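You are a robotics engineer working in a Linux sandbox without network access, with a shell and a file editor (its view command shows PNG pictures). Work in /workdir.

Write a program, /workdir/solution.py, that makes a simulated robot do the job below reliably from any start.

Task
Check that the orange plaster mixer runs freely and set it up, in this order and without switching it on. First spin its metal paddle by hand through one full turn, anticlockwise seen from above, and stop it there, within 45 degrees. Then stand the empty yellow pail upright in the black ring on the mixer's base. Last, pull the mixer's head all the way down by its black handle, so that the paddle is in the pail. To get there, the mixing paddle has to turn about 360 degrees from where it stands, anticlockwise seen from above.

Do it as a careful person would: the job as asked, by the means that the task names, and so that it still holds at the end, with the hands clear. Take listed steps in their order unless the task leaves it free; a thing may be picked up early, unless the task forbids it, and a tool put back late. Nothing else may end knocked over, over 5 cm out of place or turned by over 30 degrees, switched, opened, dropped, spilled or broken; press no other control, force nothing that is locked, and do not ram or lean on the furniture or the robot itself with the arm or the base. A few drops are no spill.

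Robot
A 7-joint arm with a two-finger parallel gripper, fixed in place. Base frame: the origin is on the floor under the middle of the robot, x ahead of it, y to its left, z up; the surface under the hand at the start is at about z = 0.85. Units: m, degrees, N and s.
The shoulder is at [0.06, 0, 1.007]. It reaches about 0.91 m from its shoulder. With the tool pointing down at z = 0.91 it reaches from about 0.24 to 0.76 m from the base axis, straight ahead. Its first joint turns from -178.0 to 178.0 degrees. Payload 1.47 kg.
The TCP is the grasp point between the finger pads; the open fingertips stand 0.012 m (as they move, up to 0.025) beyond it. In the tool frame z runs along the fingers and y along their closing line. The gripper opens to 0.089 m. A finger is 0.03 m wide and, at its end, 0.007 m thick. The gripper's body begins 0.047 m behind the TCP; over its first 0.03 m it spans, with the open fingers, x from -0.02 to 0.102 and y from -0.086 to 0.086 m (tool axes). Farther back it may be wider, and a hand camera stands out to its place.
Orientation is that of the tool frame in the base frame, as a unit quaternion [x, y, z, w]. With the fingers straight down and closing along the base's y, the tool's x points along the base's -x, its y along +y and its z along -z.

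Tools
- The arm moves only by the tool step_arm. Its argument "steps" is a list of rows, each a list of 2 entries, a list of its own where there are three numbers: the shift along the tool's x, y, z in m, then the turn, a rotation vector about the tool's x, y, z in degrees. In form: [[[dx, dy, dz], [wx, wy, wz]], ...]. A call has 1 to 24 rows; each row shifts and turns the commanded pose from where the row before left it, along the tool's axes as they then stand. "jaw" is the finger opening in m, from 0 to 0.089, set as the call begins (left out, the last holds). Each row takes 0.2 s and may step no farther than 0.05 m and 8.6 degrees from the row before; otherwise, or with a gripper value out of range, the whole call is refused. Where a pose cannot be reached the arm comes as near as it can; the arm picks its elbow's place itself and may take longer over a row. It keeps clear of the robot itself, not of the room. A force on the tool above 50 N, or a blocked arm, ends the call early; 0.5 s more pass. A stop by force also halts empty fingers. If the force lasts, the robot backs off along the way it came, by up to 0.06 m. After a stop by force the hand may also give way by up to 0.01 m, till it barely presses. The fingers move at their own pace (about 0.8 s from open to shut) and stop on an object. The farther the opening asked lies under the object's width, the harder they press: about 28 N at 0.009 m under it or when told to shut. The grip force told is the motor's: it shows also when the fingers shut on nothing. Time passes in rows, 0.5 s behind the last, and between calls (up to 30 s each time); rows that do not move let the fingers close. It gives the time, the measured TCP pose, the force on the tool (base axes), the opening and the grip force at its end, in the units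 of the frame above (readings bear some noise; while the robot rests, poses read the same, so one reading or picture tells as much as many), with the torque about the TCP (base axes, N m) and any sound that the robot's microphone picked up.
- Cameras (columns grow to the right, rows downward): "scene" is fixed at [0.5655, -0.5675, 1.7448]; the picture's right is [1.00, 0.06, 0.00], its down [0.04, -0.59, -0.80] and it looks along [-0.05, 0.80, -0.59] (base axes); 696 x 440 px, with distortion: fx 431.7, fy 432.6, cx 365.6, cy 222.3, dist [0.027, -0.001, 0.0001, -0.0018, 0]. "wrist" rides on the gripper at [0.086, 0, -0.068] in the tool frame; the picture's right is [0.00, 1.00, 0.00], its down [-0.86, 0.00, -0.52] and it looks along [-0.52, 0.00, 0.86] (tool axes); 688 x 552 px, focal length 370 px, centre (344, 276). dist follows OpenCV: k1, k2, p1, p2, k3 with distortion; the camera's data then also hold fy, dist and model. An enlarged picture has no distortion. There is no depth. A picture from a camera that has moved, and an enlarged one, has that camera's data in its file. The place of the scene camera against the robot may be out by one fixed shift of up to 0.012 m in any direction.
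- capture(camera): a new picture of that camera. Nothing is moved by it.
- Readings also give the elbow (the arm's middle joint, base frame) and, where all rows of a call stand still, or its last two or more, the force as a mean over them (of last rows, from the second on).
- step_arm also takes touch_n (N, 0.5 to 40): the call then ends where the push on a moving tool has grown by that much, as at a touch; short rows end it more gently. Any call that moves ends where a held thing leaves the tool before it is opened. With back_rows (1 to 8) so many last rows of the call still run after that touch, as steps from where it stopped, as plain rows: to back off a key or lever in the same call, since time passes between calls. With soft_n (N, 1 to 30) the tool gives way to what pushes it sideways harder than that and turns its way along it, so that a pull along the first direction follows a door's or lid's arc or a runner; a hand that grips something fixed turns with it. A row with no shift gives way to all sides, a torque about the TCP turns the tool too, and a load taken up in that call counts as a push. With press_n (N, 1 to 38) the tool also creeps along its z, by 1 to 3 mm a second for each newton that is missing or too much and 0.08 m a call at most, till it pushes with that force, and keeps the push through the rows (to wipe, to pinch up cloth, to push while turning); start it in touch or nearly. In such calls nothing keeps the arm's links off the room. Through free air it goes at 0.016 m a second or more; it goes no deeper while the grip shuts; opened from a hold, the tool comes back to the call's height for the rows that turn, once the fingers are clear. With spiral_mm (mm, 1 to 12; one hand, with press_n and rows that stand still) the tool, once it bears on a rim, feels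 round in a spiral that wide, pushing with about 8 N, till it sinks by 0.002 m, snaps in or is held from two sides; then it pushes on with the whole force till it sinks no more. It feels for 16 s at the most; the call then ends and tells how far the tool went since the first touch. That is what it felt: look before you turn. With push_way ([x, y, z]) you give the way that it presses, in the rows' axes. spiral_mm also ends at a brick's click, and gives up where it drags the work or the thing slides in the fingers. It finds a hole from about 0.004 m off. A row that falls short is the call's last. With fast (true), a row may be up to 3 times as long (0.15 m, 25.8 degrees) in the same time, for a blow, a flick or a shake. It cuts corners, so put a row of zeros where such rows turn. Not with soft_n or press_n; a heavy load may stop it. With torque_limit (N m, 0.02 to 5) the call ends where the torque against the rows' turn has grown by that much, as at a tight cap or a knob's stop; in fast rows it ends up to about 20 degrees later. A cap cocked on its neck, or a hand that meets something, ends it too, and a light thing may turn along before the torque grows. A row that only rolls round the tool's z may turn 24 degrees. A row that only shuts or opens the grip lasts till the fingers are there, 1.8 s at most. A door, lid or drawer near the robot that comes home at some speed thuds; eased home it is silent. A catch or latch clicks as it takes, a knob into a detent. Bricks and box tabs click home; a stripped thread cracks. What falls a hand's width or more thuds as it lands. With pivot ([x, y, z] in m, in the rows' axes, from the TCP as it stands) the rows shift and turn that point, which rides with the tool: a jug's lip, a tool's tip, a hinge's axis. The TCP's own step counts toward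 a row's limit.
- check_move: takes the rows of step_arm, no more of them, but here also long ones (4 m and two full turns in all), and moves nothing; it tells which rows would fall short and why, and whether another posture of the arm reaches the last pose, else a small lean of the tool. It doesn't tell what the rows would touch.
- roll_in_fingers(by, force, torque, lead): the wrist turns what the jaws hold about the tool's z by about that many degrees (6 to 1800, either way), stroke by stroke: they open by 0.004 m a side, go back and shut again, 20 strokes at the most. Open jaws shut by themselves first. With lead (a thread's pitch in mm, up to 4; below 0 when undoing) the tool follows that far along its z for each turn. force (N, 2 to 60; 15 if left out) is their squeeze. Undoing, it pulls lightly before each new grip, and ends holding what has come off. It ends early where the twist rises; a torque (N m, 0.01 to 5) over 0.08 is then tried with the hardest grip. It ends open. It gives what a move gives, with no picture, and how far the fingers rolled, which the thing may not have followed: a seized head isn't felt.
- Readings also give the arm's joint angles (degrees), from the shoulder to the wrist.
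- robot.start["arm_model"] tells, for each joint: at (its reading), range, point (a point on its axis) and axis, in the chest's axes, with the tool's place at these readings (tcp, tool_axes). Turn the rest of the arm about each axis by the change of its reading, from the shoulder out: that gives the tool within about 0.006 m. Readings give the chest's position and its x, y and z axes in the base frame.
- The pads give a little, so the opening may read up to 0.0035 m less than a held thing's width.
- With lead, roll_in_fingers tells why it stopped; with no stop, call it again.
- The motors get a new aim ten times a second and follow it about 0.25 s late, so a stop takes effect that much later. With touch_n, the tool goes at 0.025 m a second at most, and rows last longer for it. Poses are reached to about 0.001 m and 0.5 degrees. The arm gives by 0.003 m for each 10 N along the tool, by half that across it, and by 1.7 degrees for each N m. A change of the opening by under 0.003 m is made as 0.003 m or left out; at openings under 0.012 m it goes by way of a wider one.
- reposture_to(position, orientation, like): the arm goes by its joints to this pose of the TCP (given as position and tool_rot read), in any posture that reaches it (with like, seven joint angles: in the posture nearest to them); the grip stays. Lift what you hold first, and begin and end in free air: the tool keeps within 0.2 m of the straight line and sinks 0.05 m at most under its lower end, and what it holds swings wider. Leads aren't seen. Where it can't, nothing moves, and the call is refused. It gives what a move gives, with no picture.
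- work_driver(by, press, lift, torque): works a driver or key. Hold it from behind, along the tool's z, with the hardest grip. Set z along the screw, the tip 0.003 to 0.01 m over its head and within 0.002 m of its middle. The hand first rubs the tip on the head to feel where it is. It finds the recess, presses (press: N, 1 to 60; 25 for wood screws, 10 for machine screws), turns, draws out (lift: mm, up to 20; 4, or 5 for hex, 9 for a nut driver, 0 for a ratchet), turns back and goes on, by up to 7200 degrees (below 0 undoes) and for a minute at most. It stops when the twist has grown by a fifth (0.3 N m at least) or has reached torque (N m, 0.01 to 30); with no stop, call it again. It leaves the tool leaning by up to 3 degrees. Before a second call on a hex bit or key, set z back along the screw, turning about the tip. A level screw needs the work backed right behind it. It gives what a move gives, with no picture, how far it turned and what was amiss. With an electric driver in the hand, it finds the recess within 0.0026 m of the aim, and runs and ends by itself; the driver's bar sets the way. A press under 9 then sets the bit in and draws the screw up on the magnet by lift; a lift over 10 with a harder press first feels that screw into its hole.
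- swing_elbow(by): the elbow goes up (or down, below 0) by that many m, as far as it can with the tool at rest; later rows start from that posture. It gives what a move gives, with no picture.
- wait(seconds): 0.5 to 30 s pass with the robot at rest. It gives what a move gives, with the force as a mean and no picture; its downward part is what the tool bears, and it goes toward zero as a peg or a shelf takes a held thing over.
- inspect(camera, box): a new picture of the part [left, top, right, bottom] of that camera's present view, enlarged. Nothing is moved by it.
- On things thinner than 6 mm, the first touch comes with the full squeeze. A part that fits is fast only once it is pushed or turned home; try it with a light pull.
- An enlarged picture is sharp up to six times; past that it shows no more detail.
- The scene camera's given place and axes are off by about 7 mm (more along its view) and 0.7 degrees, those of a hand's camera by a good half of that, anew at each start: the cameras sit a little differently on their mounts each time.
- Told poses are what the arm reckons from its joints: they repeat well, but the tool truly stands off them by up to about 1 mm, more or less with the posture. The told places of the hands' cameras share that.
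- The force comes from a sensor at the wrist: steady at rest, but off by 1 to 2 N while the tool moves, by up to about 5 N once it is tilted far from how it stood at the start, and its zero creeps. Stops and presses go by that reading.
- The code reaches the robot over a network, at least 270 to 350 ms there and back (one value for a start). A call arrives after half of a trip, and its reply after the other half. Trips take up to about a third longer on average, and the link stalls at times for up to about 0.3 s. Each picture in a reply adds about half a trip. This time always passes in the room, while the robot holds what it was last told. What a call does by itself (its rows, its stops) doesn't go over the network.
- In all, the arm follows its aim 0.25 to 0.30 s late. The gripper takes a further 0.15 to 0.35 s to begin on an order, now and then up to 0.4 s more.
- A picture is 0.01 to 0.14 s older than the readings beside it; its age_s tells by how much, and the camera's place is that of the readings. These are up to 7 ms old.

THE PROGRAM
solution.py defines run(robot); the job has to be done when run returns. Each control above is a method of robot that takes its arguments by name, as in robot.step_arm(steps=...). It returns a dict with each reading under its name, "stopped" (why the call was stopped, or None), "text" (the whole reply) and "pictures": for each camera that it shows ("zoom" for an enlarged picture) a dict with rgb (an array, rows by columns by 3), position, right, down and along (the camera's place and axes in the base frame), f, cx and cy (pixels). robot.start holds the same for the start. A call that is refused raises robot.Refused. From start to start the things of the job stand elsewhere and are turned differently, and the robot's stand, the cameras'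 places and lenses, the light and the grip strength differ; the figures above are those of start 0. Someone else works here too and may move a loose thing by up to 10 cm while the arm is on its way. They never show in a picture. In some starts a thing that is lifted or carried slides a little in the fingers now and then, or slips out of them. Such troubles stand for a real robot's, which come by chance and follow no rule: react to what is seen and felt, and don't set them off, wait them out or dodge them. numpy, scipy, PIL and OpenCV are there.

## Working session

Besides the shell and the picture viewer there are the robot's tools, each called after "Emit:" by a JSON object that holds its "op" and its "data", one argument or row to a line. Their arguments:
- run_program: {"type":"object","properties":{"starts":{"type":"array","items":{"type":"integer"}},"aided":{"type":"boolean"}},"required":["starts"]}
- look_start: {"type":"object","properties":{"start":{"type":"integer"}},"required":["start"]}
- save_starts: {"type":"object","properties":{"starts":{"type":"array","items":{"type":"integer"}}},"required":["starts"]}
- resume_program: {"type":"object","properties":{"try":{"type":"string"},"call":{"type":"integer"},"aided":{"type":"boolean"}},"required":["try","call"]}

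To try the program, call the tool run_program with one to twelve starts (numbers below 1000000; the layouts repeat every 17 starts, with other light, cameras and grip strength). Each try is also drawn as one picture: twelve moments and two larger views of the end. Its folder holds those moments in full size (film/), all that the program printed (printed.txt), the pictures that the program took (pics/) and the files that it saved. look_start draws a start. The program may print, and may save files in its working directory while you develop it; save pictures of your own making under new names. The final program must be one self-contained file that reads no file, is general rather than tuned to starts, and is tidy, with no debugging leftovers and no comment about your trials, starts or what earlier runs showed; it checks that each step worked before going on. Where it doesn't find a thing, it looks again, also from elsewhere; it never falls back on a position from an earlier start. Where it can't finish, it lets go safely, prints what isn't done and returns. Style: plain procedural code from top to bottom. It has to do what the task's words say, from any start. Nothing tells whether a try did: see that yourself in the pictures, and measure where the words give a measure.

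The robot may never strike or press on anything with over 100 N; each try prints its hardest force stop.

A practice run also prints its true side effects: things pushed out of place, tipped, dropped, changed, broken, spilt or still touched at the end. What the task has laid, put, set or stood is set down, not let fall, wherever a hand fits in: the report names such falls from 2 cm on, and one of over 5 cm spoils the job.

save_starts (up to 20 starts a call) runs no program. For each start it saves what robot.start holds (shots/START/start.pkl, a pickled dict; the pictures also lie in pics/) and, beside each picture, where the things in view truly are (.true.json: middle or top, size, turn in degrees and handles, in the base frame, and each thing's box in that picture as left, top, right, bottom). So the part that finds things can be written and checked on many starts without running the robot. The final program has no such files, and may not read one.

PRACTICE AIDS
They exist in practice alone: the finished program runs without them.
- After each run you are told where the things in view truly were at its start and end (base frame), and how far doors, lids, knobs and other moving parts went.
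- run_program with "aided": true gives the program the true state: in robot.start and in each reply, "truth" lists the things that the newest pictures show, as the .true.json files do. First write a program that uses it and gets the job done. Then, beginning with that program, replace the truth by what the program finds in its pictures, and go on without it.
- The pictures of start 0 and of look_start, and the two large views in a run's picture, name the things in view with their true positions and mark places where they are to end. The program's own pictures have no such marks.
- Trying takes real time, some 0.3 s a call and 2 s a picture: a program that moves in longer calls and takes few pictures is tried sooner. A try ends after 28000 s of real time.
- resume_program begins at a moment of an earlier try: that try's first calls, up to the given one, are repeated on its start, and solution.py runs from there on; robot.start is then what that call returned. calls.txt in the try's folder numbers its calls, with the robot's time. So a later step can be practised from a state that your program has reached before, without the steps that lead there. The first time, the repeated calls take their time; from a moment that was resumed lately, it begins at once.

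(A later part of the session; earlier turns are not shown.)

View /workdir/pics/m_scene0.png

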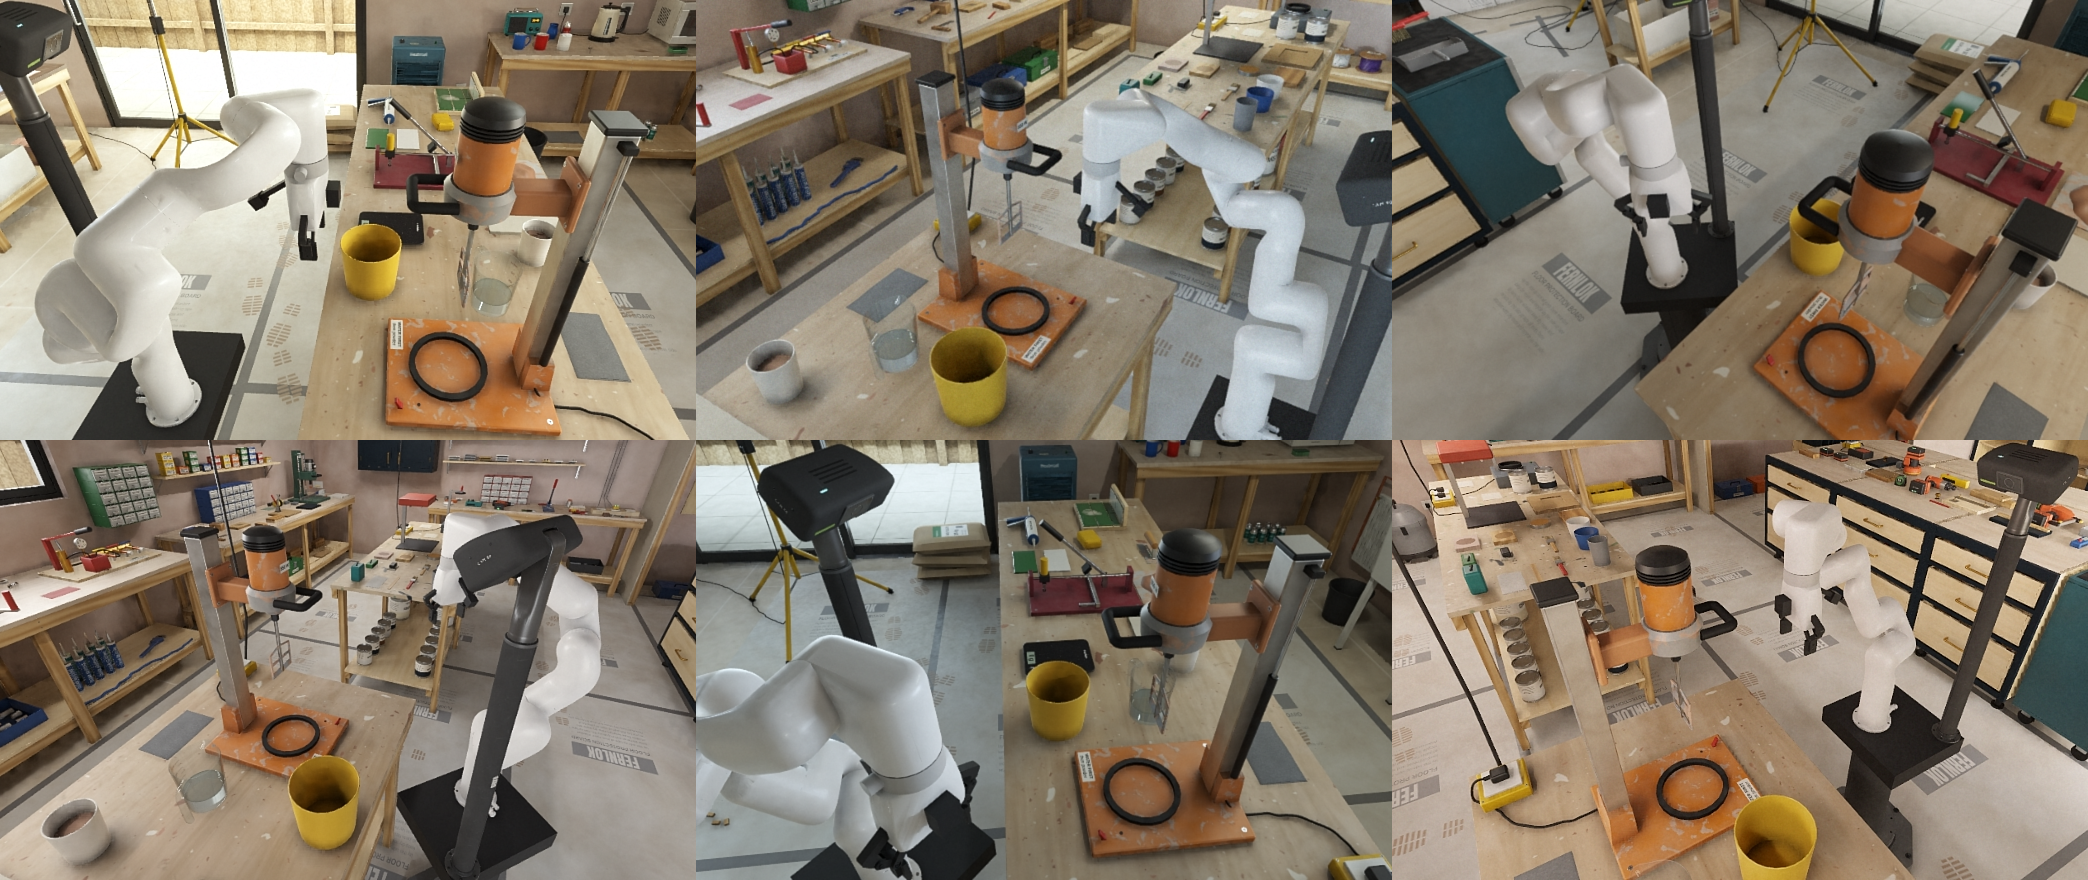

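View /workdir/pics/m_scene1.png

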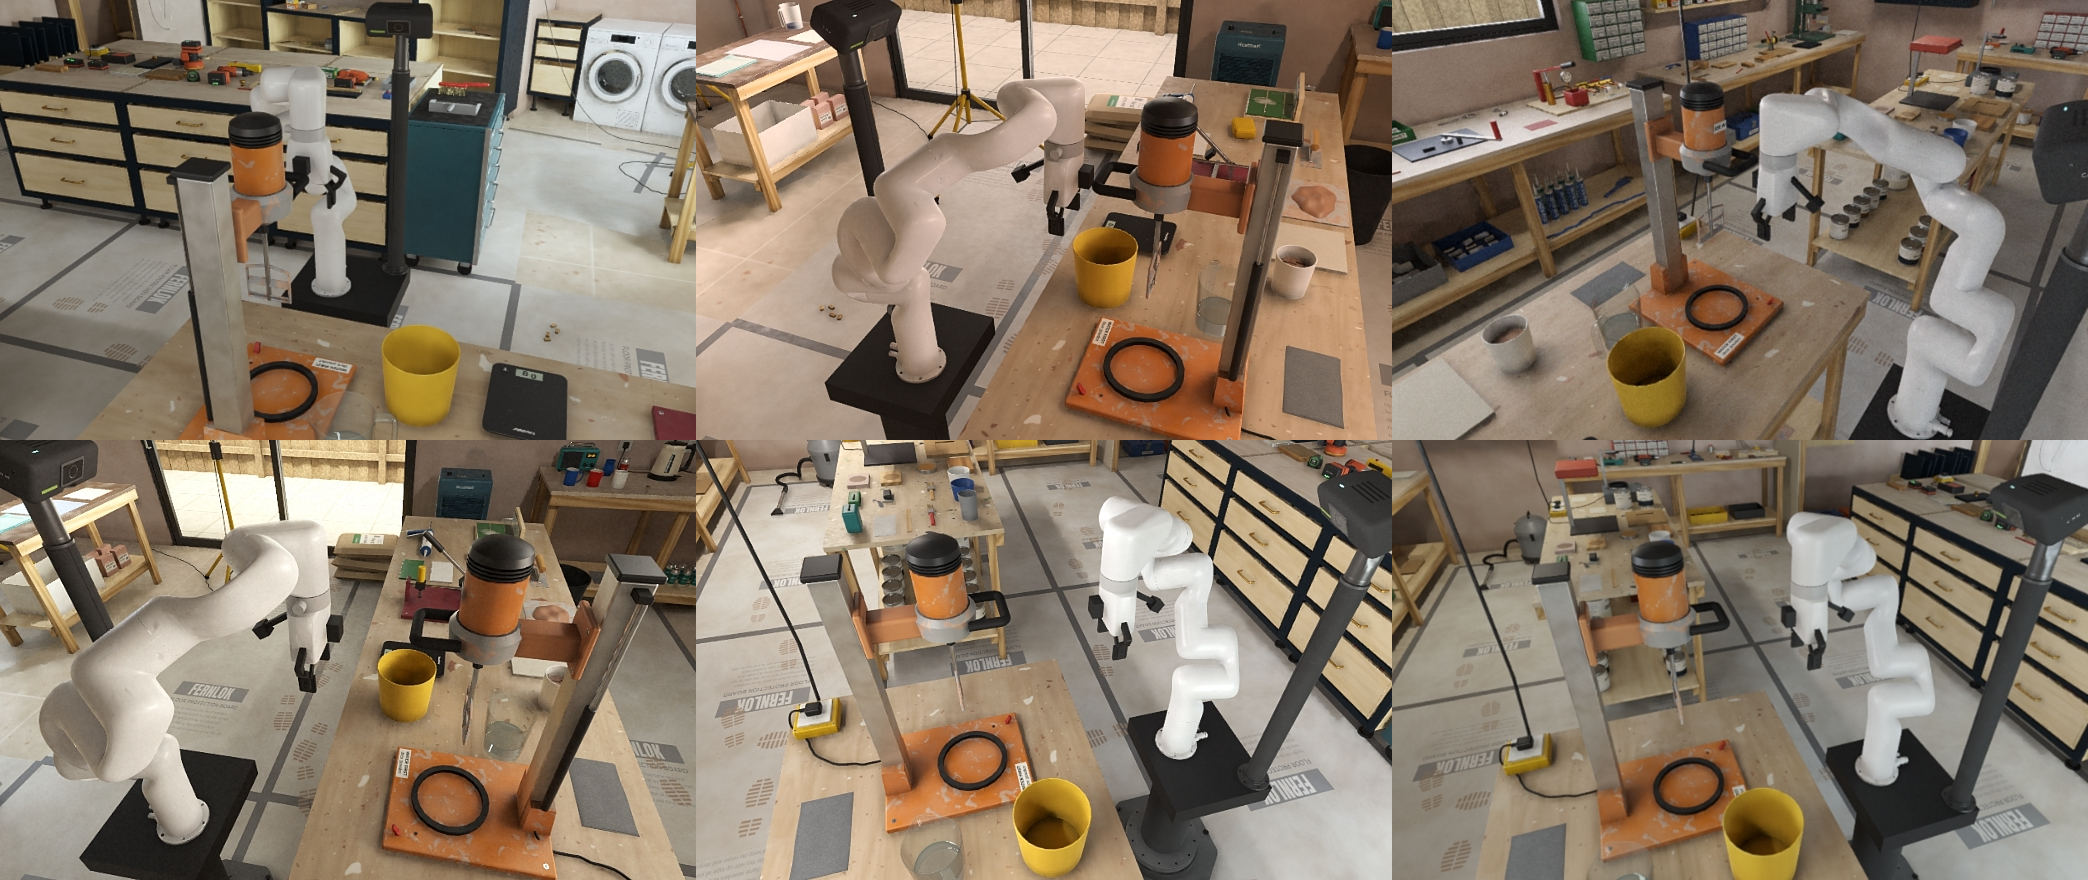

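View /workdir/pics/m_scene2.png

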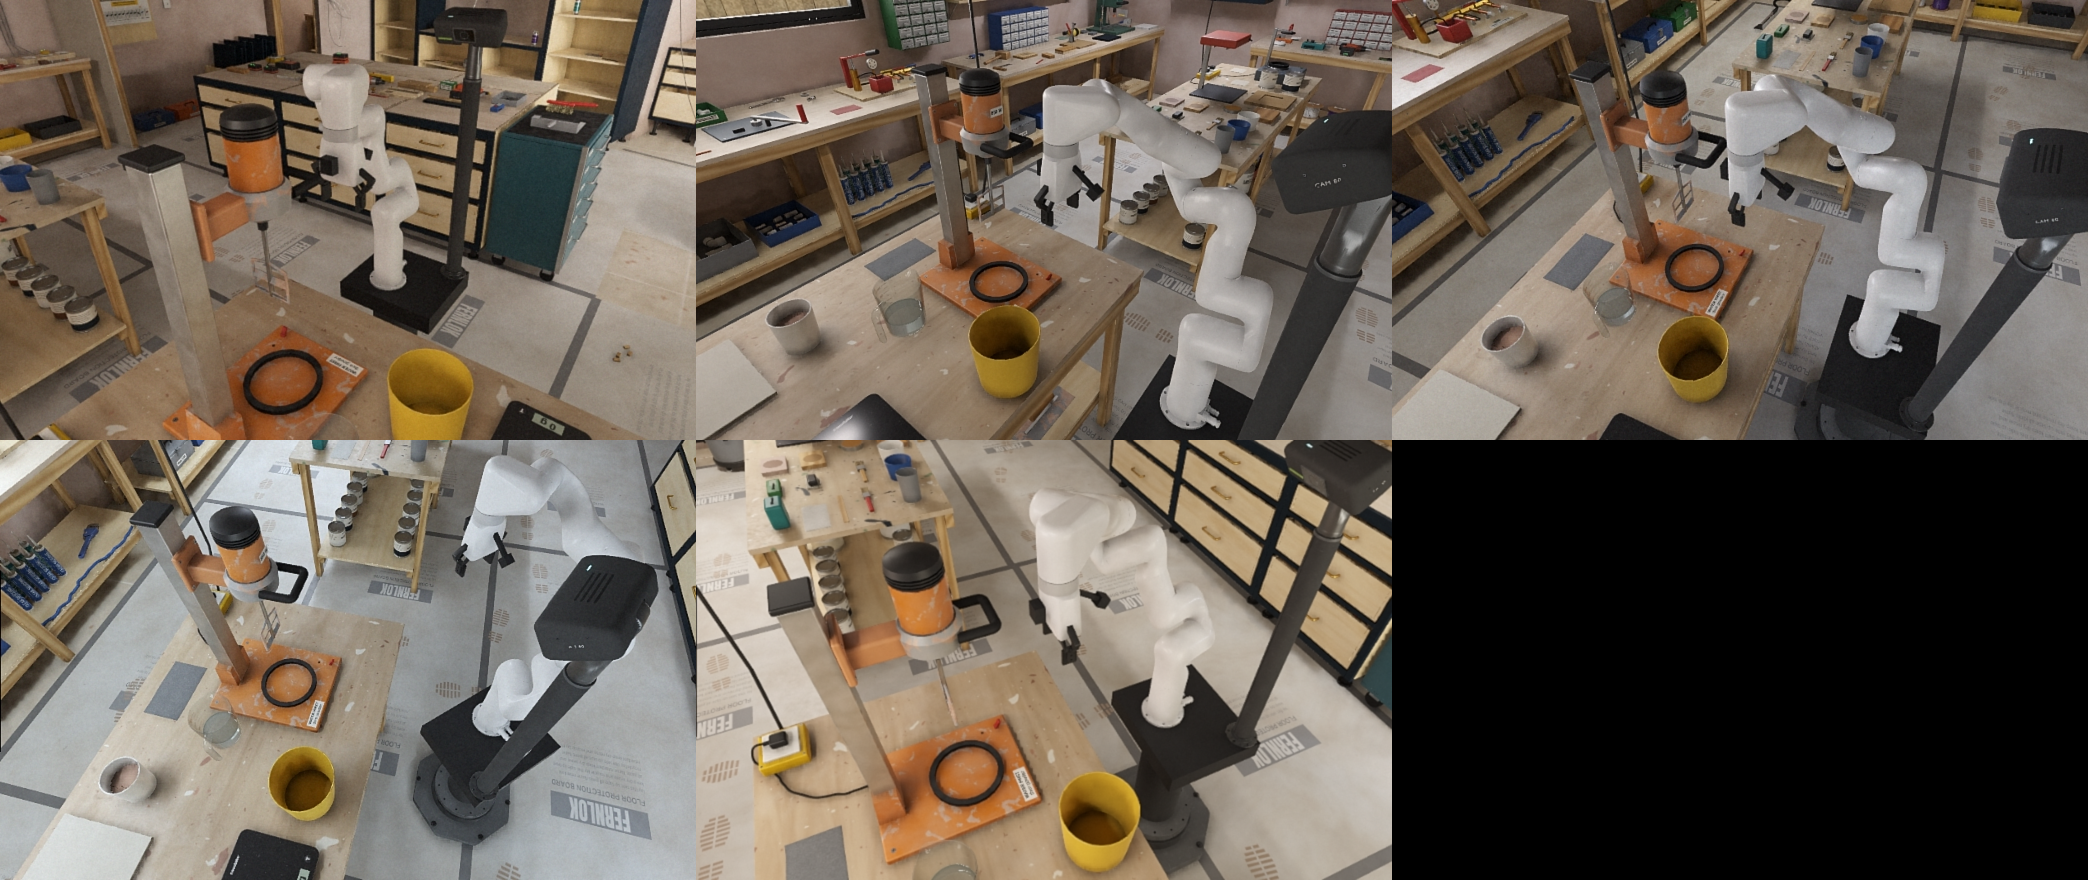

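View /workdir/pics/m_wrist0.png

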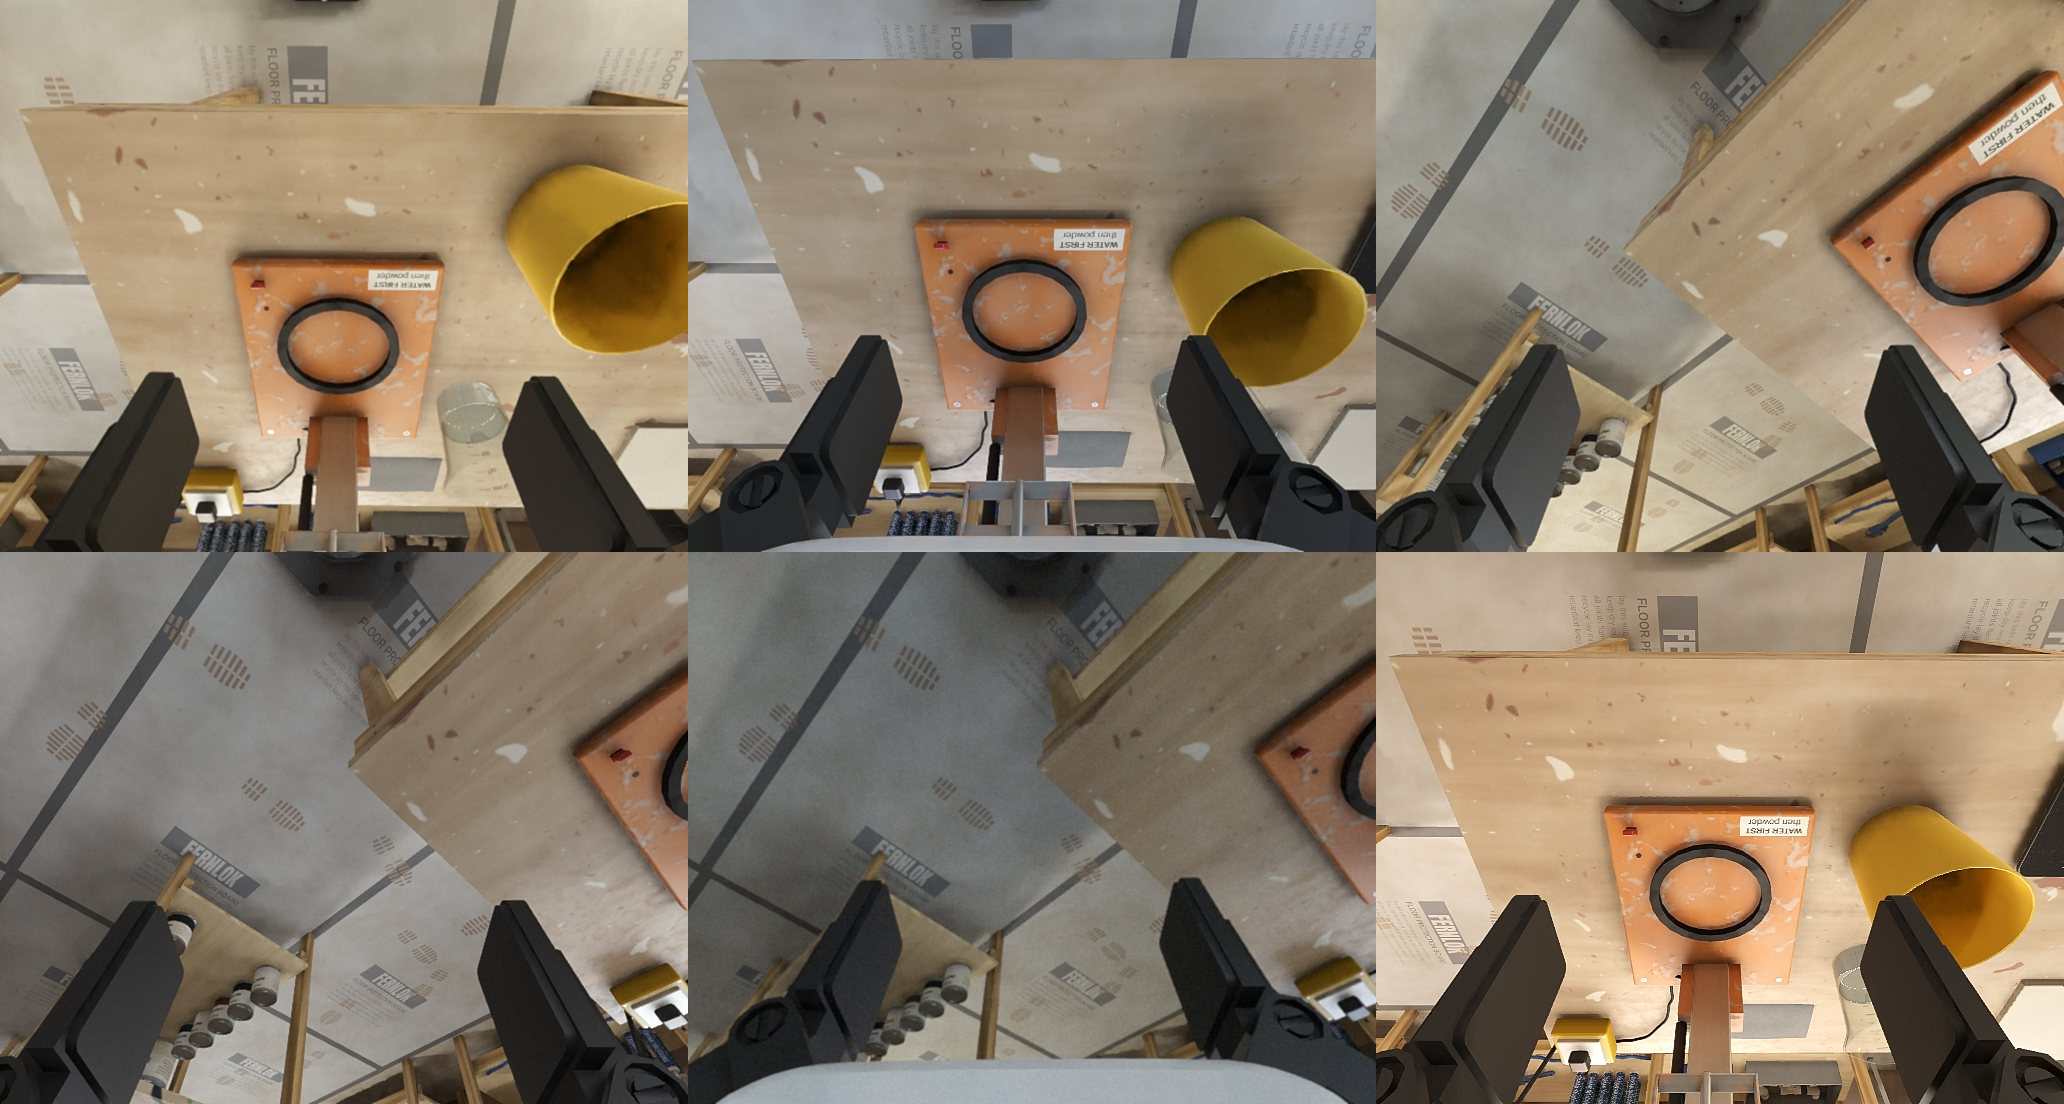

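```bash
cd /workdir; mkdir -p dev; cat > dev/lib.py <<'EOF'
import numpy as np
from scipy.spatial.transform import Rotation as Rot
UP = np.array([0., 0., 1.])

def pose(r):
    return np.array(r["position"], float), Rot.from_quat(r["tool_rot"]).as_matrix()

def tool(yaw, pitch, roll=0.0):
    """yaw: heading of fingers; pitch: degrees below horizontal; roll 0: camera above."""
    base = np.array([[0, 0, 1.], [0, -1, 0], [1, 0, 0]])
    return Rot.from_euler("ZY", [yaw, pitch], degrees=True).as_matrix() @ base @ Rot.from_euler("z", roll, degrees=True).as_matrix()

def rows_between(p0, R0, p1, R1, step=0.04, turn=8.0):
    rv = Rot.from_matrix(R0.T @ R1).as_rotvec()
    n = max(1, int(np.ceil(max(np.linalg.norm(p1 - p0) / step, np.degrees(np.linalg.norm(rv)) / turn))))
    rows = []
    for i in range(n):
        R = R0 @ Rot.from_rotvec(rv * i / n).as_matrix()
        rows.append([(R.T @ (p1 - p0) / n).tolist(), np.degrees(rv / n).tolist()])
    return rows

S = {}
def go(robot, p, R, step=0.04, **kw):
    p0, R0 = pose(S["r"])
    rows = rows_between(p0, R0, np.array(p, float), R, step)
    for i in range(0, len(rows), 24):
        S["r"] = robot.step_arm(steps=rows[i:i + 24], **kw)
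        if S["r"]["stopped"]:
            break
    r = S["r"]
    print("go", np.round(p, 4), "->", r["position"], r["joint angles"], r["force"], r["stopped"], list(r.get("pictures", {})))
    return r
EOF
cat dev/lib.py > solution.py; cat >> solution.py <<'EOF'

def run(robot):
    S["r"] = robot.start
    r = robot.inspect(camera="scene", box=[390, 80, 620, 330]); print(r["text"]); print(r.keys())
    r = robot.inspect(camera="scene", box=[420, 200, 530, 320])
    r = robot.inspect(camera="scene", box=[325, 205, 425, 310])
    r = robot.inspect(camera="scene", box=[215, 80, 375, 270])
    p, R = pose(robot.start)
    r = go(robot, [0.42, 0.05, 1.22], tool(0, 90, 90)); print(r["text"])
    r = go(robot, [0.42, 0.05, 1.22], tool(0, 90, 0))
    r = go(robot, [0.50, 0.05, 1.22], tool(0, 45, 0))
    robot.capture(camera="wrist")
    r = go(robot, [0.55, 0.05, 1.20], tool(0, 0, 0))
    robot.capture(camera="wrist")
    robot.capture(camera="scene")
    r = go(robot, [0.58, 0.05, 1.14], tool(0, -25, 0))
    robot.capture(camera="wrist")
    robot.inspect(camera="scene", box=[215, 80, 615, 380])
EOF
```

```text
(no output)
```

Emit:
{"op": "run_program", "data": {
  "starts": [0],
  "aided": true
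}}

```text
start 0: the program ran to its end; ended at 12 s after 14 calls; force stops 0; side effects: none; picture: runs/002_start0/film.png
truly, at the start (base frame, m): mixing paddle middle [0.72, 0.05, 1.192], turned to 0.0 degrees (shut 0.0, open 360.0); mixing pail middle [0.526, 0.333, 0.925], turned -44.0 degrees; mixer base top [0.72, 0.05, 0.87], turned -90.0 degrees; mixer head middle [0.74, 0.05, 1.38], slid to 0.24 (shut 0.0, open 0.24); mixer switch middle [0.605, -0.055, 0.881], turned to -0.0 degrees (shut 0.0, open 50.0)
truly, at the end (base frame, m): mixing paddle middle [0.72, 0.05, 1.192], turned to 0.0 degrees (shut 0.0, open 360.0); mixing pail middle [0.526, 0.333, 0.925], turned -44.0 degrees; mixer base top [0.72, 0.05, 0.87], turned -90.0 degrees; mixer head middle [0.74, 0.05, 1.38], slid to 0.24 (shut 0.0, open 0.24); mixer switch middle [0.605, -0.055, 0.881], turned to -0.0 degrees (shut 0.0, open 50.0)
truly, parts that move: mixing paddle turns from 0 (shut) to 360 (open) degrees: 0 at the start, 0 to 0 on the way, 0 at the end; mixer head slides from 0 (shut) to 240 (open) mm: 240 at the start, 240 to 240 on the way, 240 at the end; mixer switch turns from 0 (shut) to 50 (open) degrees: -0 at the start, -0 to -0 on the way, -0 at the end
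1.77 times; it has an f, cx and cy of its own
dict_keys(['stopped', 'text', '1.77 times; it has an f, cx and cy of its own', 'truth', 'pictures'])
go [0.42 0.05 1.22] -> [0.4227, 0.0524, 1.2218] [150.5, -71.8, -23.6, 78.6, -70.4, 156.0, -175.3] [0.2, 0.2, -0.4] None []
time_s: 4.7
position: [0.4227, 0.0524, 1.2218]
tool_rot: [-0.569, 0.823, 0.002, 0.001]
force: [0.2, 0.2, -0.4]
ft_torque: [-0.03, 0.03, -0.01]
opening: 0.0887
gripper_force: 0.1
joint angles: [150.5, -71.8, -23.6, 78.6, -70.4, 156.0, -175.3]
elbow: [0.2988, -0.1111, 1.1439]
out of reach, approached as far as the arm can: row 10 (row 10: the arm would meet the robot's body; short by 0.001 m and 6.0 degrees)
joints allow a turn about the tool's z of: [360.0, 0.0]
chest position: [0.0001, 0.0001, 1.007]
chest axes: [[1.0, 0.0001, 0.0], [-0.0001, 1.0, 0.0], [0.0, 0.0, 1.0]]
go [0.42 0.05 1.22] -> [0.4224, 0.0524, 1.222] [150.4, -71.6, -23.7, 78.6, -70.3, 156.0, -175.3] [-0.2, 0.2, 0.0] None []
go [0.5  0.05 1.22] -> [0.4224, 0.0524, 1.222] [150.4, -71.7, -23.7, 78.6, -70.3, 156.0, -175.3] [-0.1, 0.1, 0.1] None []
go [0.55 0.05 1.2 ] -> [0.4224, 0.0524, 1.222] [150.4, -71.7, -23.7, 78.6, -70.3, 156.0, -175.3] [-0.2, 0.2, 0.1] None []
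go [0.58 0.05 1.14] -> [0.4224, 0.0524, 1.222] [150.4, -71.7, -23.7, 78.6, -70.3, 156.0, -175.3] [0.0, 0.1, 0.1] None []
```

```bash
cd /workdir; ls runs/002_start0 runs/002_start0/pics; cat runs/002_start0/calls.txt; python3 -c "
from PIL import Image
import glob, numpy as np
fs=sorted(glob.glob('runs/002_start0/pics/*zoom*.png'))
ims=[Image.open(f) for f in fs]
print([(f,i.size) for f,i in zip(fs,ims)])
W=sum(i.size[0] for i in ims[:4]); H=max(i.size[1] for i in ims)
o=Image.new('RGB',(W,H)); x=0
for i in ims[:4]: o.paste(i,(x,0)); x+=i.size[0]
o.save('pics/z.png')
"; cat runs/002_start0/pics/001*.json
```

```text
runs/002_start0:
calls.txt
film
film.png
pics
printed.txt
solution.py

runs/002_start0/pics:
000_scene.json
000_scene.png
000_wrist.json
000_wrist.png
001_zoom.json
001_zoom.png
002_zoom.json
002_zoom.png
003_zoom.json
003_zoom.png
004_zoom.json
004_zoom.png
009_wrist.json
009_wrist.png
011_wrist.json
011_wrist.png
012_scene.json
012_scene.png
014_wrist.json
014_wrist.png
015_zoom.json
015_zoom.png
1 0.2 s inspect
2 0.7 s inspect
3 1.2 s inspect
4 1.7 s inspect
5 4.7 s step_arm
6 5.8 s step_arm
7 6.9 s step_arm
8 7.2 s capture
9 8.4 s step_arm
10 8.7 s capture
11 9.2 s capture
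12 10.4 s step_arm
13 10.8 s capture
14 11.3 s inspect
[('runs/002_start0/pics/001_zoom.png', (696, 441)), ('runs/002_start0/pics/002_zoom.png', (696, 441)), ('runs/002_start0/pics/003_zoom.png', (696, 441)), ('runs/002_start0/pics/004_zoom.png', (696, 441)), ('runs/002_start0/pics/015_zoom.png', (696, 441))]
{"position": [0.5655, -0.5675, 1.7448], "right": [0.998, 0.063, 0.0], "down": [0.0374, -0.593, -0.8043], "along": [-0.0506, 0.8027, -0.5942], "f": 763.9, "cx": 102.5, "cy": 250.6, "age_s": 0.032}
```

View /workdir/pics/z.png

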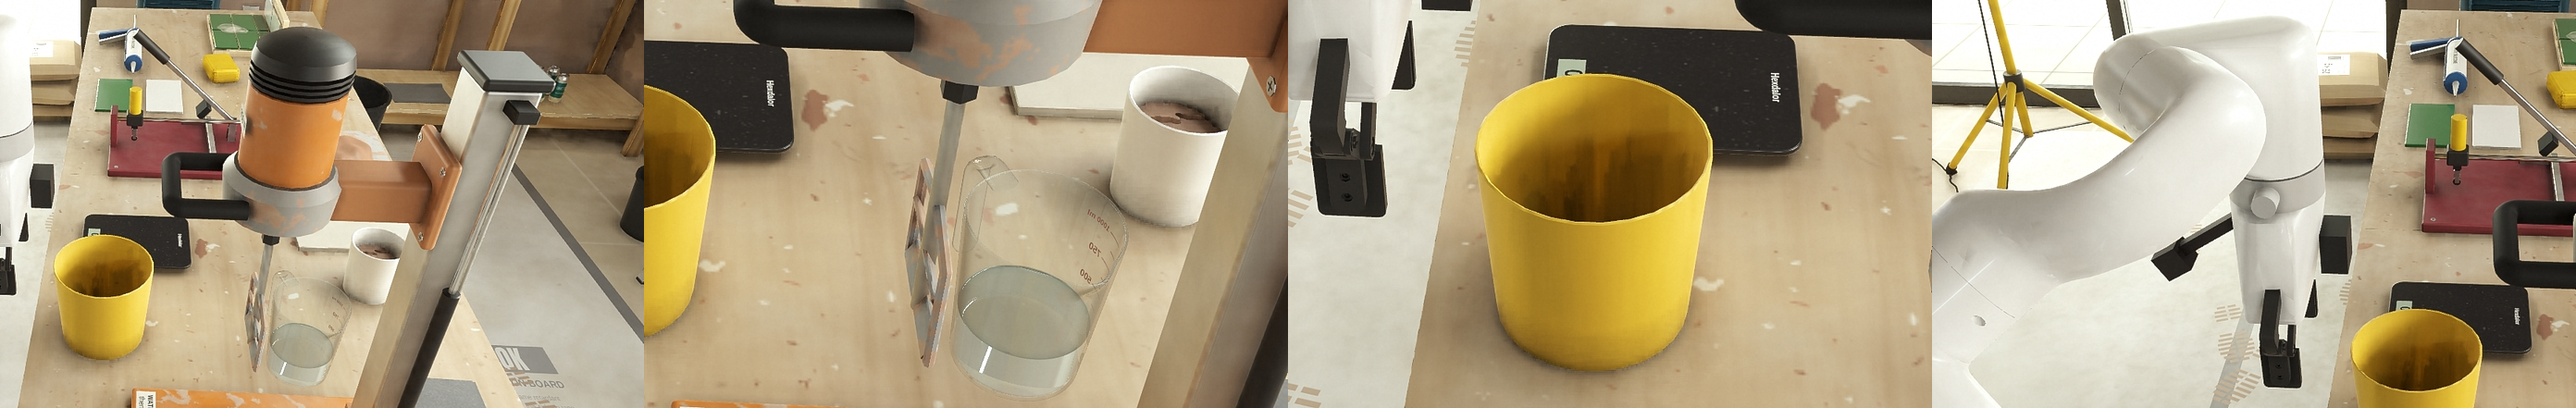

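```bash
cd /workdir; cat > dev/kin.py <<'EOF'
import numpy as np, pickle, json
from scipy.spatial.transform import Rotation as Rot
from lib import *
def load(s):
    d=pickle.load(open(f'/workdir/shots/{s}/start.pkl','rb'))
    d['truth']={x['name']:x for x in json.load(open(f'/workdir/shots/{s}/pics/000_scene.true.json'))['things']}
    return d
def fk(m,q,chest=np.array([0,0,1.007])):
    R=np.eye(3); t=chest.copy(); pts=[]; ax=[]
    for a,p,d in zip(m['axis'],m['point'],np.radians(np.array(q)-m['at'])):
        a=np.array(a);p=np.array(p)
        pts.append(R@p+t); ax.append(R@a)
        Q=Rot.from_rotvec(a/np.linalg.norm(a)*d).as_matrix()
        t=t+R@(p-Q@p); R=R@Q
    return R@np.array(m['tcp'])+t, R@np.array(m['tool_axes']).T, np.array(pts), np.array(ax)
def ik(m,p,R,q0,it=100):
    q=np.array(q0,float); rg=np.array(m['range'])
    for _ in range(it):
        P,Q,pts,ax=fk(m,q)
        e=np.r_[p-P,0.3*Rot.from_matrix(R@Q.T).as_rotvec()]
        if np.linalg.norm(e)<1e-4: break
        J=np.vstack([np.cross(ax,P-pts).T,0.3*ax.T])
        dq=np.degrees(J.T@np.linalg.solve(J@J.T+1e-4*np.eye(6),e))
        q=np.clip(q+dq*min(1,15/np.abs(dq).max()),rg[:,0],rg[:,1])
    return q,np.linalg.norm(e)
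if __name__=='__main__':
    np.set_printoptions(precision=4,suppress=True,linewidth=150)
    m=load(0)['arm_model']
    for x in fk(m,np.zeros(7)): print(x)
    for s in range(17):
        d=load(s); p,R=pose(d); c=d['pictures']['wrist']
        print(s,R.T@(c['position']-p),R.T@c['along'],R.T@c['right'],c['f'],c['cx'],c['cy'],c['rgb'].shape, 'dist' in c)
    for yaw in [0,-30,30]:
      for pitch in [90,45,0,-30]:
        for roll in [0,180]:
            q,e=ik(m,np.array([0.65,0.05,1.15]),tool(yaw,pitch,roll),[0,0,0,60,0,0,0 if roll==0 else -170])
            print(yaw,pitch,roll,q.round(0),round(e,4),fk(m,q)[2][[3,5]].round(2).tolist())
EOF
cd dev; python3 kin.py
```

```text
[-0.041  -0.0001  1.8893]
[[-1.     -0.0001  0.    ]
 [ 0.0001 -1.     -0.0001]
 [ 0.     -0.0001  1.    ]]
[[ 0.06    0.      1.007 ]
 [ 0.06    0.      1.007 ]
 [ 0.06   -0.      1.3   ]
 [ 0.1125 -0.      1.3   ]
 [ 0.035  -0.0001  1.6426]
 [ 0.035  -0.0001  1.6426]
 [-0.041  -0.0001  1.7395]]
[[ 0.      0.      1.    ]
 [-0.      1.      0.    ]
 [ 0.      0.      1.    ]
 [-0.      1.      0.0001]
 [ 0.     -0.      1.0001]
 [ 0.0001  1.      0.0001]
 [ 0.     -0.0001  1.    ]]
0 [ 0.0865  0.0004 -0.0674] [-0.5176 -0.0007  0.8556] [-0.0002  1.      0.0007] 370.0 344.0 276.0 (552, 688, 3) False
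1 [ 0.0866 -0.0002 -0.0672] [-0.5164 -0.0006  0.8564] [-0.0021  1.     -0.0006] 370.0 344.0 276.0 (552, 688, 3) False
2 [ 0.0868  0.0002 -0.0668] [-0.5182 -0.0005  0.8552] [-0.001  1.     0.   ] 370.0 344.0 276.0 (552, 688, 3) False
3 [ 0.0864  0.0003 -0.0669] [-0.5172 -0.0026  0.8559] [-0.0016  1.      0.002 ] 370.0 344.0 276.0 (552, 688, 3) False
4 [ 0.088   0.0005 -0.0648] [-0.5175  0.0004  0.8557] [0.0012 1.     0.0003] 370.0 344.0 276.0 (552, 688, 3) False
5 [ 0.0866  0.0003 -0.067 ] [-0.5163  0.0008  0.8564] [ 0.0004  1.     -0.0006] 370.0 344.0 276.0 (552, 688, 3) False
6 [ 0.0866 -0.0001 -0.0671] [-0.5159  0.0007  0.8567] [ 0.0003  1.     -0.0006] 370.0 344.0 276.0 (552, 688, 3) False
7 [ 0.0866 -0.0003 -0.0671] [-0.5175  0.0013  0.8557] [ 0.0012  1.     -0.0008] 370.0 344.0 276.0 (552, 688, 3) False
8 [ 0.0868 -0.0001 -0.0674] [-0.5167 -0.0004  0.8561] [-0.0004  1.      0.0003] 370.0 344.0 276.0 (552, 688, 3) False
9 [ 0.0863  0.0001 -0.067 ] [-0.5167  0.0007  0.8561] [0.0016 1.     0.0001] 370.0 344.0 276.0 (552, 688, 3) False
10 [ 0.0865 -0.0002 -0.0671] [-0.5184  0.0001  0.8551] [0.0013 1.     0.0007] 370.0 344.0 276.0 (552, 688, 3) False
11 [ 0.0866  0.0003 -0.0671] [-0.5189  0.0006  0.8549] [ 0.0009  1.     -0.0001] 370.0 344.0 276.0 (552, 688, 3) False
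12 [ 0.0868  0.     -0.067 ] [-0.5188  0.0003  0.855 ] [0.0013 1.     0.0004] 370.0 344.0 276.0 (552, 688, 3) False
13 [ 0.0864  0.0001 -0.0669] [-0.5187  0.0001  0.855 ] [0.0007 1.     0.0003] 370.0 344.0 276.0 (552, 688, 3) False
14 [ 0.087   0.0001 -0.0671] [-0.5185 -0.0007  0.855 ] [0.0002 1.     0.001 ] 370.0 344.0 276.0 (552, 688, 3) False
15 [ 0.0867  0.0001 -0.067 ] [-0.5158 -0.      0.8567] [-0.0006  1.     -0.0004] 370.0 344.0 276.0 (552, 688, 3) False
16 [ 0.0864  0.0001 -0.0671] [-0.519   0.      0.8548] [-0.0002  1.     -0.0002] 370.0 344.0 276.0 (552, 688, 3) False
0 90 0 [  3.  38.   5.  32.  -3. 110.   6.] 0.0 [[0.28, 0.02, 1.21], [0.57, 0.04, 1.4]]
0 90 180 [   4.   38.    3.   32.   -2.  110. -175.] 0.0 [[0.28, 0.02, 1.21], [0.57, 0.04, 1.4]]
0 45 0 [ -4.  -7.   9. 115.  -6.  27.  10.] 0.0 [[0.07, 0.01, 1.3], [0.42, 0.04, 1.27]]
0 45 180 [  -3.   -7.    8.  115.   -6.   27. -170.] 0.0 [[0.07, 0.01, 1.3], [0.42, 0.04, 1.27]]
0 0 0 [-25.   6.  36. 137.  15. -53. -12.] 0.0 [[0.14, -0.0, 1.29], [0.4, 0.07, 1.08]]
0 0 180 [  45.    5.  -37.  137.   11.  -52. -175.] 0.0445 [[0.13, 0.03, 1.29], [0.4, 0.05, 1.07]]
0 -30 0 [ -9.  32.  20. 122.   2. -94. -13.] 0.0 [[0.26, -0.01, 1.23], [0.47, 0.07, 0.96]]
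0 -30 180 [  22.   32.  -18.  123.   11.  -93. -175.] 0.0001 [[0.25, 0.06, 1.23], [0.47, 0.04, 0.96]]
-30 90 0 [  0.  38.  13.  32.  -8. 110.  38.] 0.0001 [[0.28, 0.01, 1.21], [0.57, 0.04, 1.4]]
-30 90 180 [   2.   38.    9.   32.   -6.  110. -143.] 0.0 [[0.28, 0.01, 1.21], [0.57, 0.04, 1.4]]
-30 45 0 [-28.  -2.  41. 105. -38.  48.  62.] 0.0 [[0.1, 0.02, 1.3], [0.44, 0.09, 1.3]]
-30 45 180 [ -27.   -2.   39.  105.  -38.   48. -118.] 0.0 [[0.1, 0.02, 1.3], [0.44, 0.09, 1.3]]
-30 0 0 [-86. -71.  79. 132.   9. -10.  59.] 0.0 [[0.09, 0.28, 1.11], [0.4, 0.12, 1.11]]
-30 0 180 [ -86.  -71.   78.  132.    4.  -10. -117.] 0.0001 [[0.09, 0.28, 1.11], [0.4, 0.11, 1.12]]
-30 -30 0 [-111.  -63.  115.  113.   69.  -61.    3.] 0.0 [[0.2, 0.24, 1.12], [0.5, 0.13, 0.96]]
-30 -30 180 [-107.  -70.  109.  114.   72.  -55. -174.] 0.0 [[0.19, 0.25, 1.09], [0.49, 0.13, 0.96]]
30 90 0 [  6.  38.  -2.  32.   1. 110. -26.] 0.0 [[0.28, 0.02, 1.21], [0.57, 0.04, 1.4]]
30 90 180 [ -13.   50.   80.   28.  -61.  121. -175.] 0.0825 [[0.3, -0.0, 1.19], [0.58, 0.02, 1.4]]
30 45 0 [ 28.  -5. -27. 110.  30.  38. -48.] 0.0 [[0.09, -0.01, 1.3], [0.44, -0.01, 1.29]]
30 45 180 [  98.  -52.  -71.  108.  -52.   48. -175.] 0.0001 [[0.14, -0.21, 1.2], [0.46, -0.07, 1.27]]
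30 0 0 [ 96. -55. -85. 135. -21. -27. -37.] 0.0 [[0.14, -0.23, 1.18], [0.41, -0.03, 1.09]]
30 0 180 [ 101.  -35. -103.  129.  -51.  -38. -175.] 0.0001 [[0.14, -0.16, 1.24], [0.44, -0.08, 1.07]]
30 -30 0 [  6.  36. -17. 113. -26. -95.  26.] 0.021 [[0.27, 0.01, 1.21], [0.51, -0.07, 0.97]]
30 -30 180 [   6.   36.  -17.  114.  -26.  -95. -154.] 0.0206 [[0.27, 0.01, 1.21], [0.51, -0.07, 0.97]]
```

```bash
cd /workdir; cat dev/lib.py > solution.py; cat >> solution.py <<'EOF'

def run(robot):
    S["r"] = robot.start
    r = robot.reposture_to(position=[0.42, 0.05, 1.20], orientation=Rot.from_matrix(tool(0, 60, 0)).as_quat().tolist(), like=[0, -20, 0, 115, 0, 40, 0])
    S["r"] = r; print(r["text"])
    robot.capture(camera="wrist")
    r = go(robot, [0.50, 0.05, 1.15], tool(0, 45, 0))
    robot.capture(camera="wrist")
    r = go(robot, [0.62, 0.05, 1.02], tool(0, 40, 0))
    robot.capture(camera="wrist")
    r = go(robot, [0.62, 0.05, 1.12], tool(0, -10, 0))
    robot.capture(camera="wrist")
    robot.inspect(camera="scene", box=[215, 130, 615, 400])
    r = go(robot, [0.62, 0.05, 1.12], tool(0, -25, 0), jaw=0.0)
    robot.capture(camera="wrist")
    robot.inspect(camera="scene", box=[215, 130, 615, 400])
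    r = go(robot, [0.56, 0.05, 1.20], tool(0, -25, 0))
    robot.capture(camera="wrist")
    r = go(robot, [0.50, 0.05, 1.34], tool(0, 0, 0))
    robot.capture(camera="wrist")
    r = go(robot, [0.50, 0.05, 1.36], tool(0, 20, 0), jaw=0.089)
    robot.capture(camera="wrist")
    r = go(robot, [0.42, 0.15, 1.20], tool(30, 50, 0))
    robot.capture(camera="wrist")
    r = go(robot, [0.46, 0.29, 1.08], tool(30, 60, 0))
    robot.capture(camera="wrist")
EOF
```

```text
(no output)
```

Emit:
{"op": "run_program", "data": {
  "starts": [0],
  "aided": true
}}

```text
start 0: the program ran to its end; ended at 28 s after 22 calls; force stops 0; side effects: none; picture: runs/003_start0/film.png
truly, at the start (base frame, m): mixing paddle middle [0.72, 0.05, 1.192], turned to 0.0 degrees (shut 0.0, open 360.0); mixing pail middle [0.526, 0.333, 0.925], turned -44.0 degrees; mixer base top [0.72, 0.05, 0.87], turned -90.0 degrees; mixer head middle [0.74, 0.05, 1.38], slid to 0.24 (shut 0.0, open 0.24); mixer switch middle [0.605, -0.055, 0.881], turned to -0.0 degrees (shut 0.0, open 50.0)
truly, at the end (base frame, m): mixing paddle middle [0.72, 0.05, 1.192], turned to 0.0 degrees (shut 0.0, open 360.0); mixing pail middle [0.526, 0.333, 0.925], turned -44.0 degrees; mixer base top [0.72, 0.05, 0.87], turned -90.0 degrees; mixer head middle [0.74, 0.05, 1.38], slid to 0.24 (shut 0.0, open 0.24); kitchen scale tare button middle [0.494, 0.525, 0.869], slid to -0.0 (shut 0.0, open 0.002); kitchen scale middle [0.58, 0.58, 0.859], turned -90.0 degrees; mixer switch middle [0.605, -0.055, 0.881], turned to -0.0 degrees (shut 0.0, open 50.0); measuring jug middle [0.85, 0.282, 0.922], turned 110.0 degrees
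truly, parts that move: mixing paddle turns from 0 (shut) to 360 (open) degrees: 0 at the start, 0 to 0 on the way, 0 at the end; mixer head slides from 0 (shut) to 240 (open) mm: 240 at the start, 240 to 240 on the way, 240 at the end; mixer switch turns from 0 (shut) to 50 (open) degrees: -0 at the start, -0 to -0 on the way, -0 at the end; kitchen scale tare button slides from 0 (shut) to 2 (open) mm: -0 at the start, -0 to -0 on the way, -0 at the end
time_s: 3.8
position: [0.42, 0.0503, 1.2002]
tool_rot: [0.966, 0.001, 0.259, 0.001]
force: [0.5, 0.3, 0.8]
ft_torque: [-0.04, 0.12, -0.02]
opening: 0.0887
gripper_force: 0.1
joint angles: [2.3, -42.0, 5.2, 125.2, -0.1, 66.9, 7.0]
elbow: [-0.0972, -0.0011, 1.2599]
chest position: [-0.0, 0.0001, 1.007]
chest axes: [[1.0, 0.0, 0.0], [0.0, 1.0, 0.0], [0.0, 0.0, 1.0]]
go [0.5  0.05 1.15] -> [0.4996, 0.0499, 1.1504] [0.5, -37.6, 6.3, 139.9, -2.0, 32.9, 8.4] [0.7, 0.3, 0.5] None []
go [0.62 0.05 1.02] -> [0.6207, 0.0496, 1.0192] [-32.0, -6.2, 32.8, 138.1, -27.8, -3.5, 30.8] [1.0, -0.3, 0.3] None []
go [0.62 0.05 1.12] -> [0.6198, 0.0503, 1.1196] [-104.4, -43.4, 98.9, 143.1, 5.2, -70.3, 40.8] [1.8, 0.3, 0.7] None []
go [0.62 0.05 1.12] -> [0.62, 0.0502, 1.1212] [-115.3, -55.5, 110.1, 135.6, 24.2, -83.8, 43.7] [2.0, -0.2, 0.3] None []
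go [0.56 0.05 1.2 ] -> [0.5602, 0.0502, 1.1998] [-94.7, -42.1, 89.6, 147.8, 13.3, -79.9, 38.2] [2.2, 0.9, 0.7] None []
go [0.5  0.05 1.34] -> [0.5004, 0.0491, 1.3398] [-78.7, -54.9, 29.6, 126.0, -75.2, -55.7, 106.8] [1.6, 0.4, 0.6] None []
go [0.5  0.05 1.36] -> [0.5001, 0.05, 1.359] [-89.3, -40.9, 35.2, 90.2, -106.6, -68.5, 139.1] [0.9, 0.3, 0.6] None []
go [0.42 0.15 1.2 ] -> [0.4203, 0.1494, 1.2012] [-71.2, -36.5, 43.5, 102.5, -121.9, -81.4, 124.1] [1.2, 0.0, 0.6] None []
go [0.46 0.29 1.08] -> [0.4599, 0.2904, 1.0795] [-83.3, -46.3, 73.8, 95.1, -116.8, -74.8, 140.6] [0.7, -0.1, 0.3] None []
```

```bash
cd /workdir; cat > dev/mont.py <<'EOF'
import sys, glob
from PIL import Image, ImageDraw
def mont(fs,out,cols=3,scale=1.0):
    ims=[Image.open(f).convert('RGB') for f in fs]
    w=int(max(i.size[0] for i in ims)*scale); h=int(max(i.size[1] for i in ims)*scale)
    o=Image.new('RGB',(w*cols,h*((len(ims)+cols-1)//cols)))
    for k,(i,f) in enumerate(zip(ims,fs)):
        i=i.resize((int(i.size[0]*scale),int(i.size[1]*scale)),Image.LANCZOS)
        ImageDraw.Draw(i).text((4,4),'/'.join(f.split('/')[-3::2]),fill=(255,0,255))
        o.paste(i,(k%cols*w,k//cols*h))
    o.save(out)
if __name__=='__main__':
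    mont(sys.argv[4:],sys.argv[1],int(sys.argv[2]),float(sys.argv[3]))
EOF
ls runs/003_start0/pics/*.png; fs=$(ls runs/003_start0/pics/*.png | tail -n +3); python3 dev/mont.py pics/a.png 3 1 $(echo "$fs" | head -6); python3 dev/mont.py pics/b.png 3 1 $(echo "$fs" | tail -n +7)
```

```text
runs/003_start0/pics/000_scene.png
runs/003_start0/pics/000_wrist.png
runs/003_start0/pics/002_wrist.png
runs/003_start0/pics/005_wrist.png
runs/003_start0/pics/007_wrist.png
runs/003_start0/pics/010_wrist.png
runs/003_start0/pics/011_zoom.png
runs/003_start0/pics/013_wrist.png
runs/003_start0/pics/014_zoom.png
runs/003_start0/pics/017_wrist.png
runs/003_start0/pics/019_wrist.png
runs/003_start0/pics/022_wrist.png
runs/003_start0/pics/024_wrist.png
runs/003_start0/pics/027_wrist.png
```

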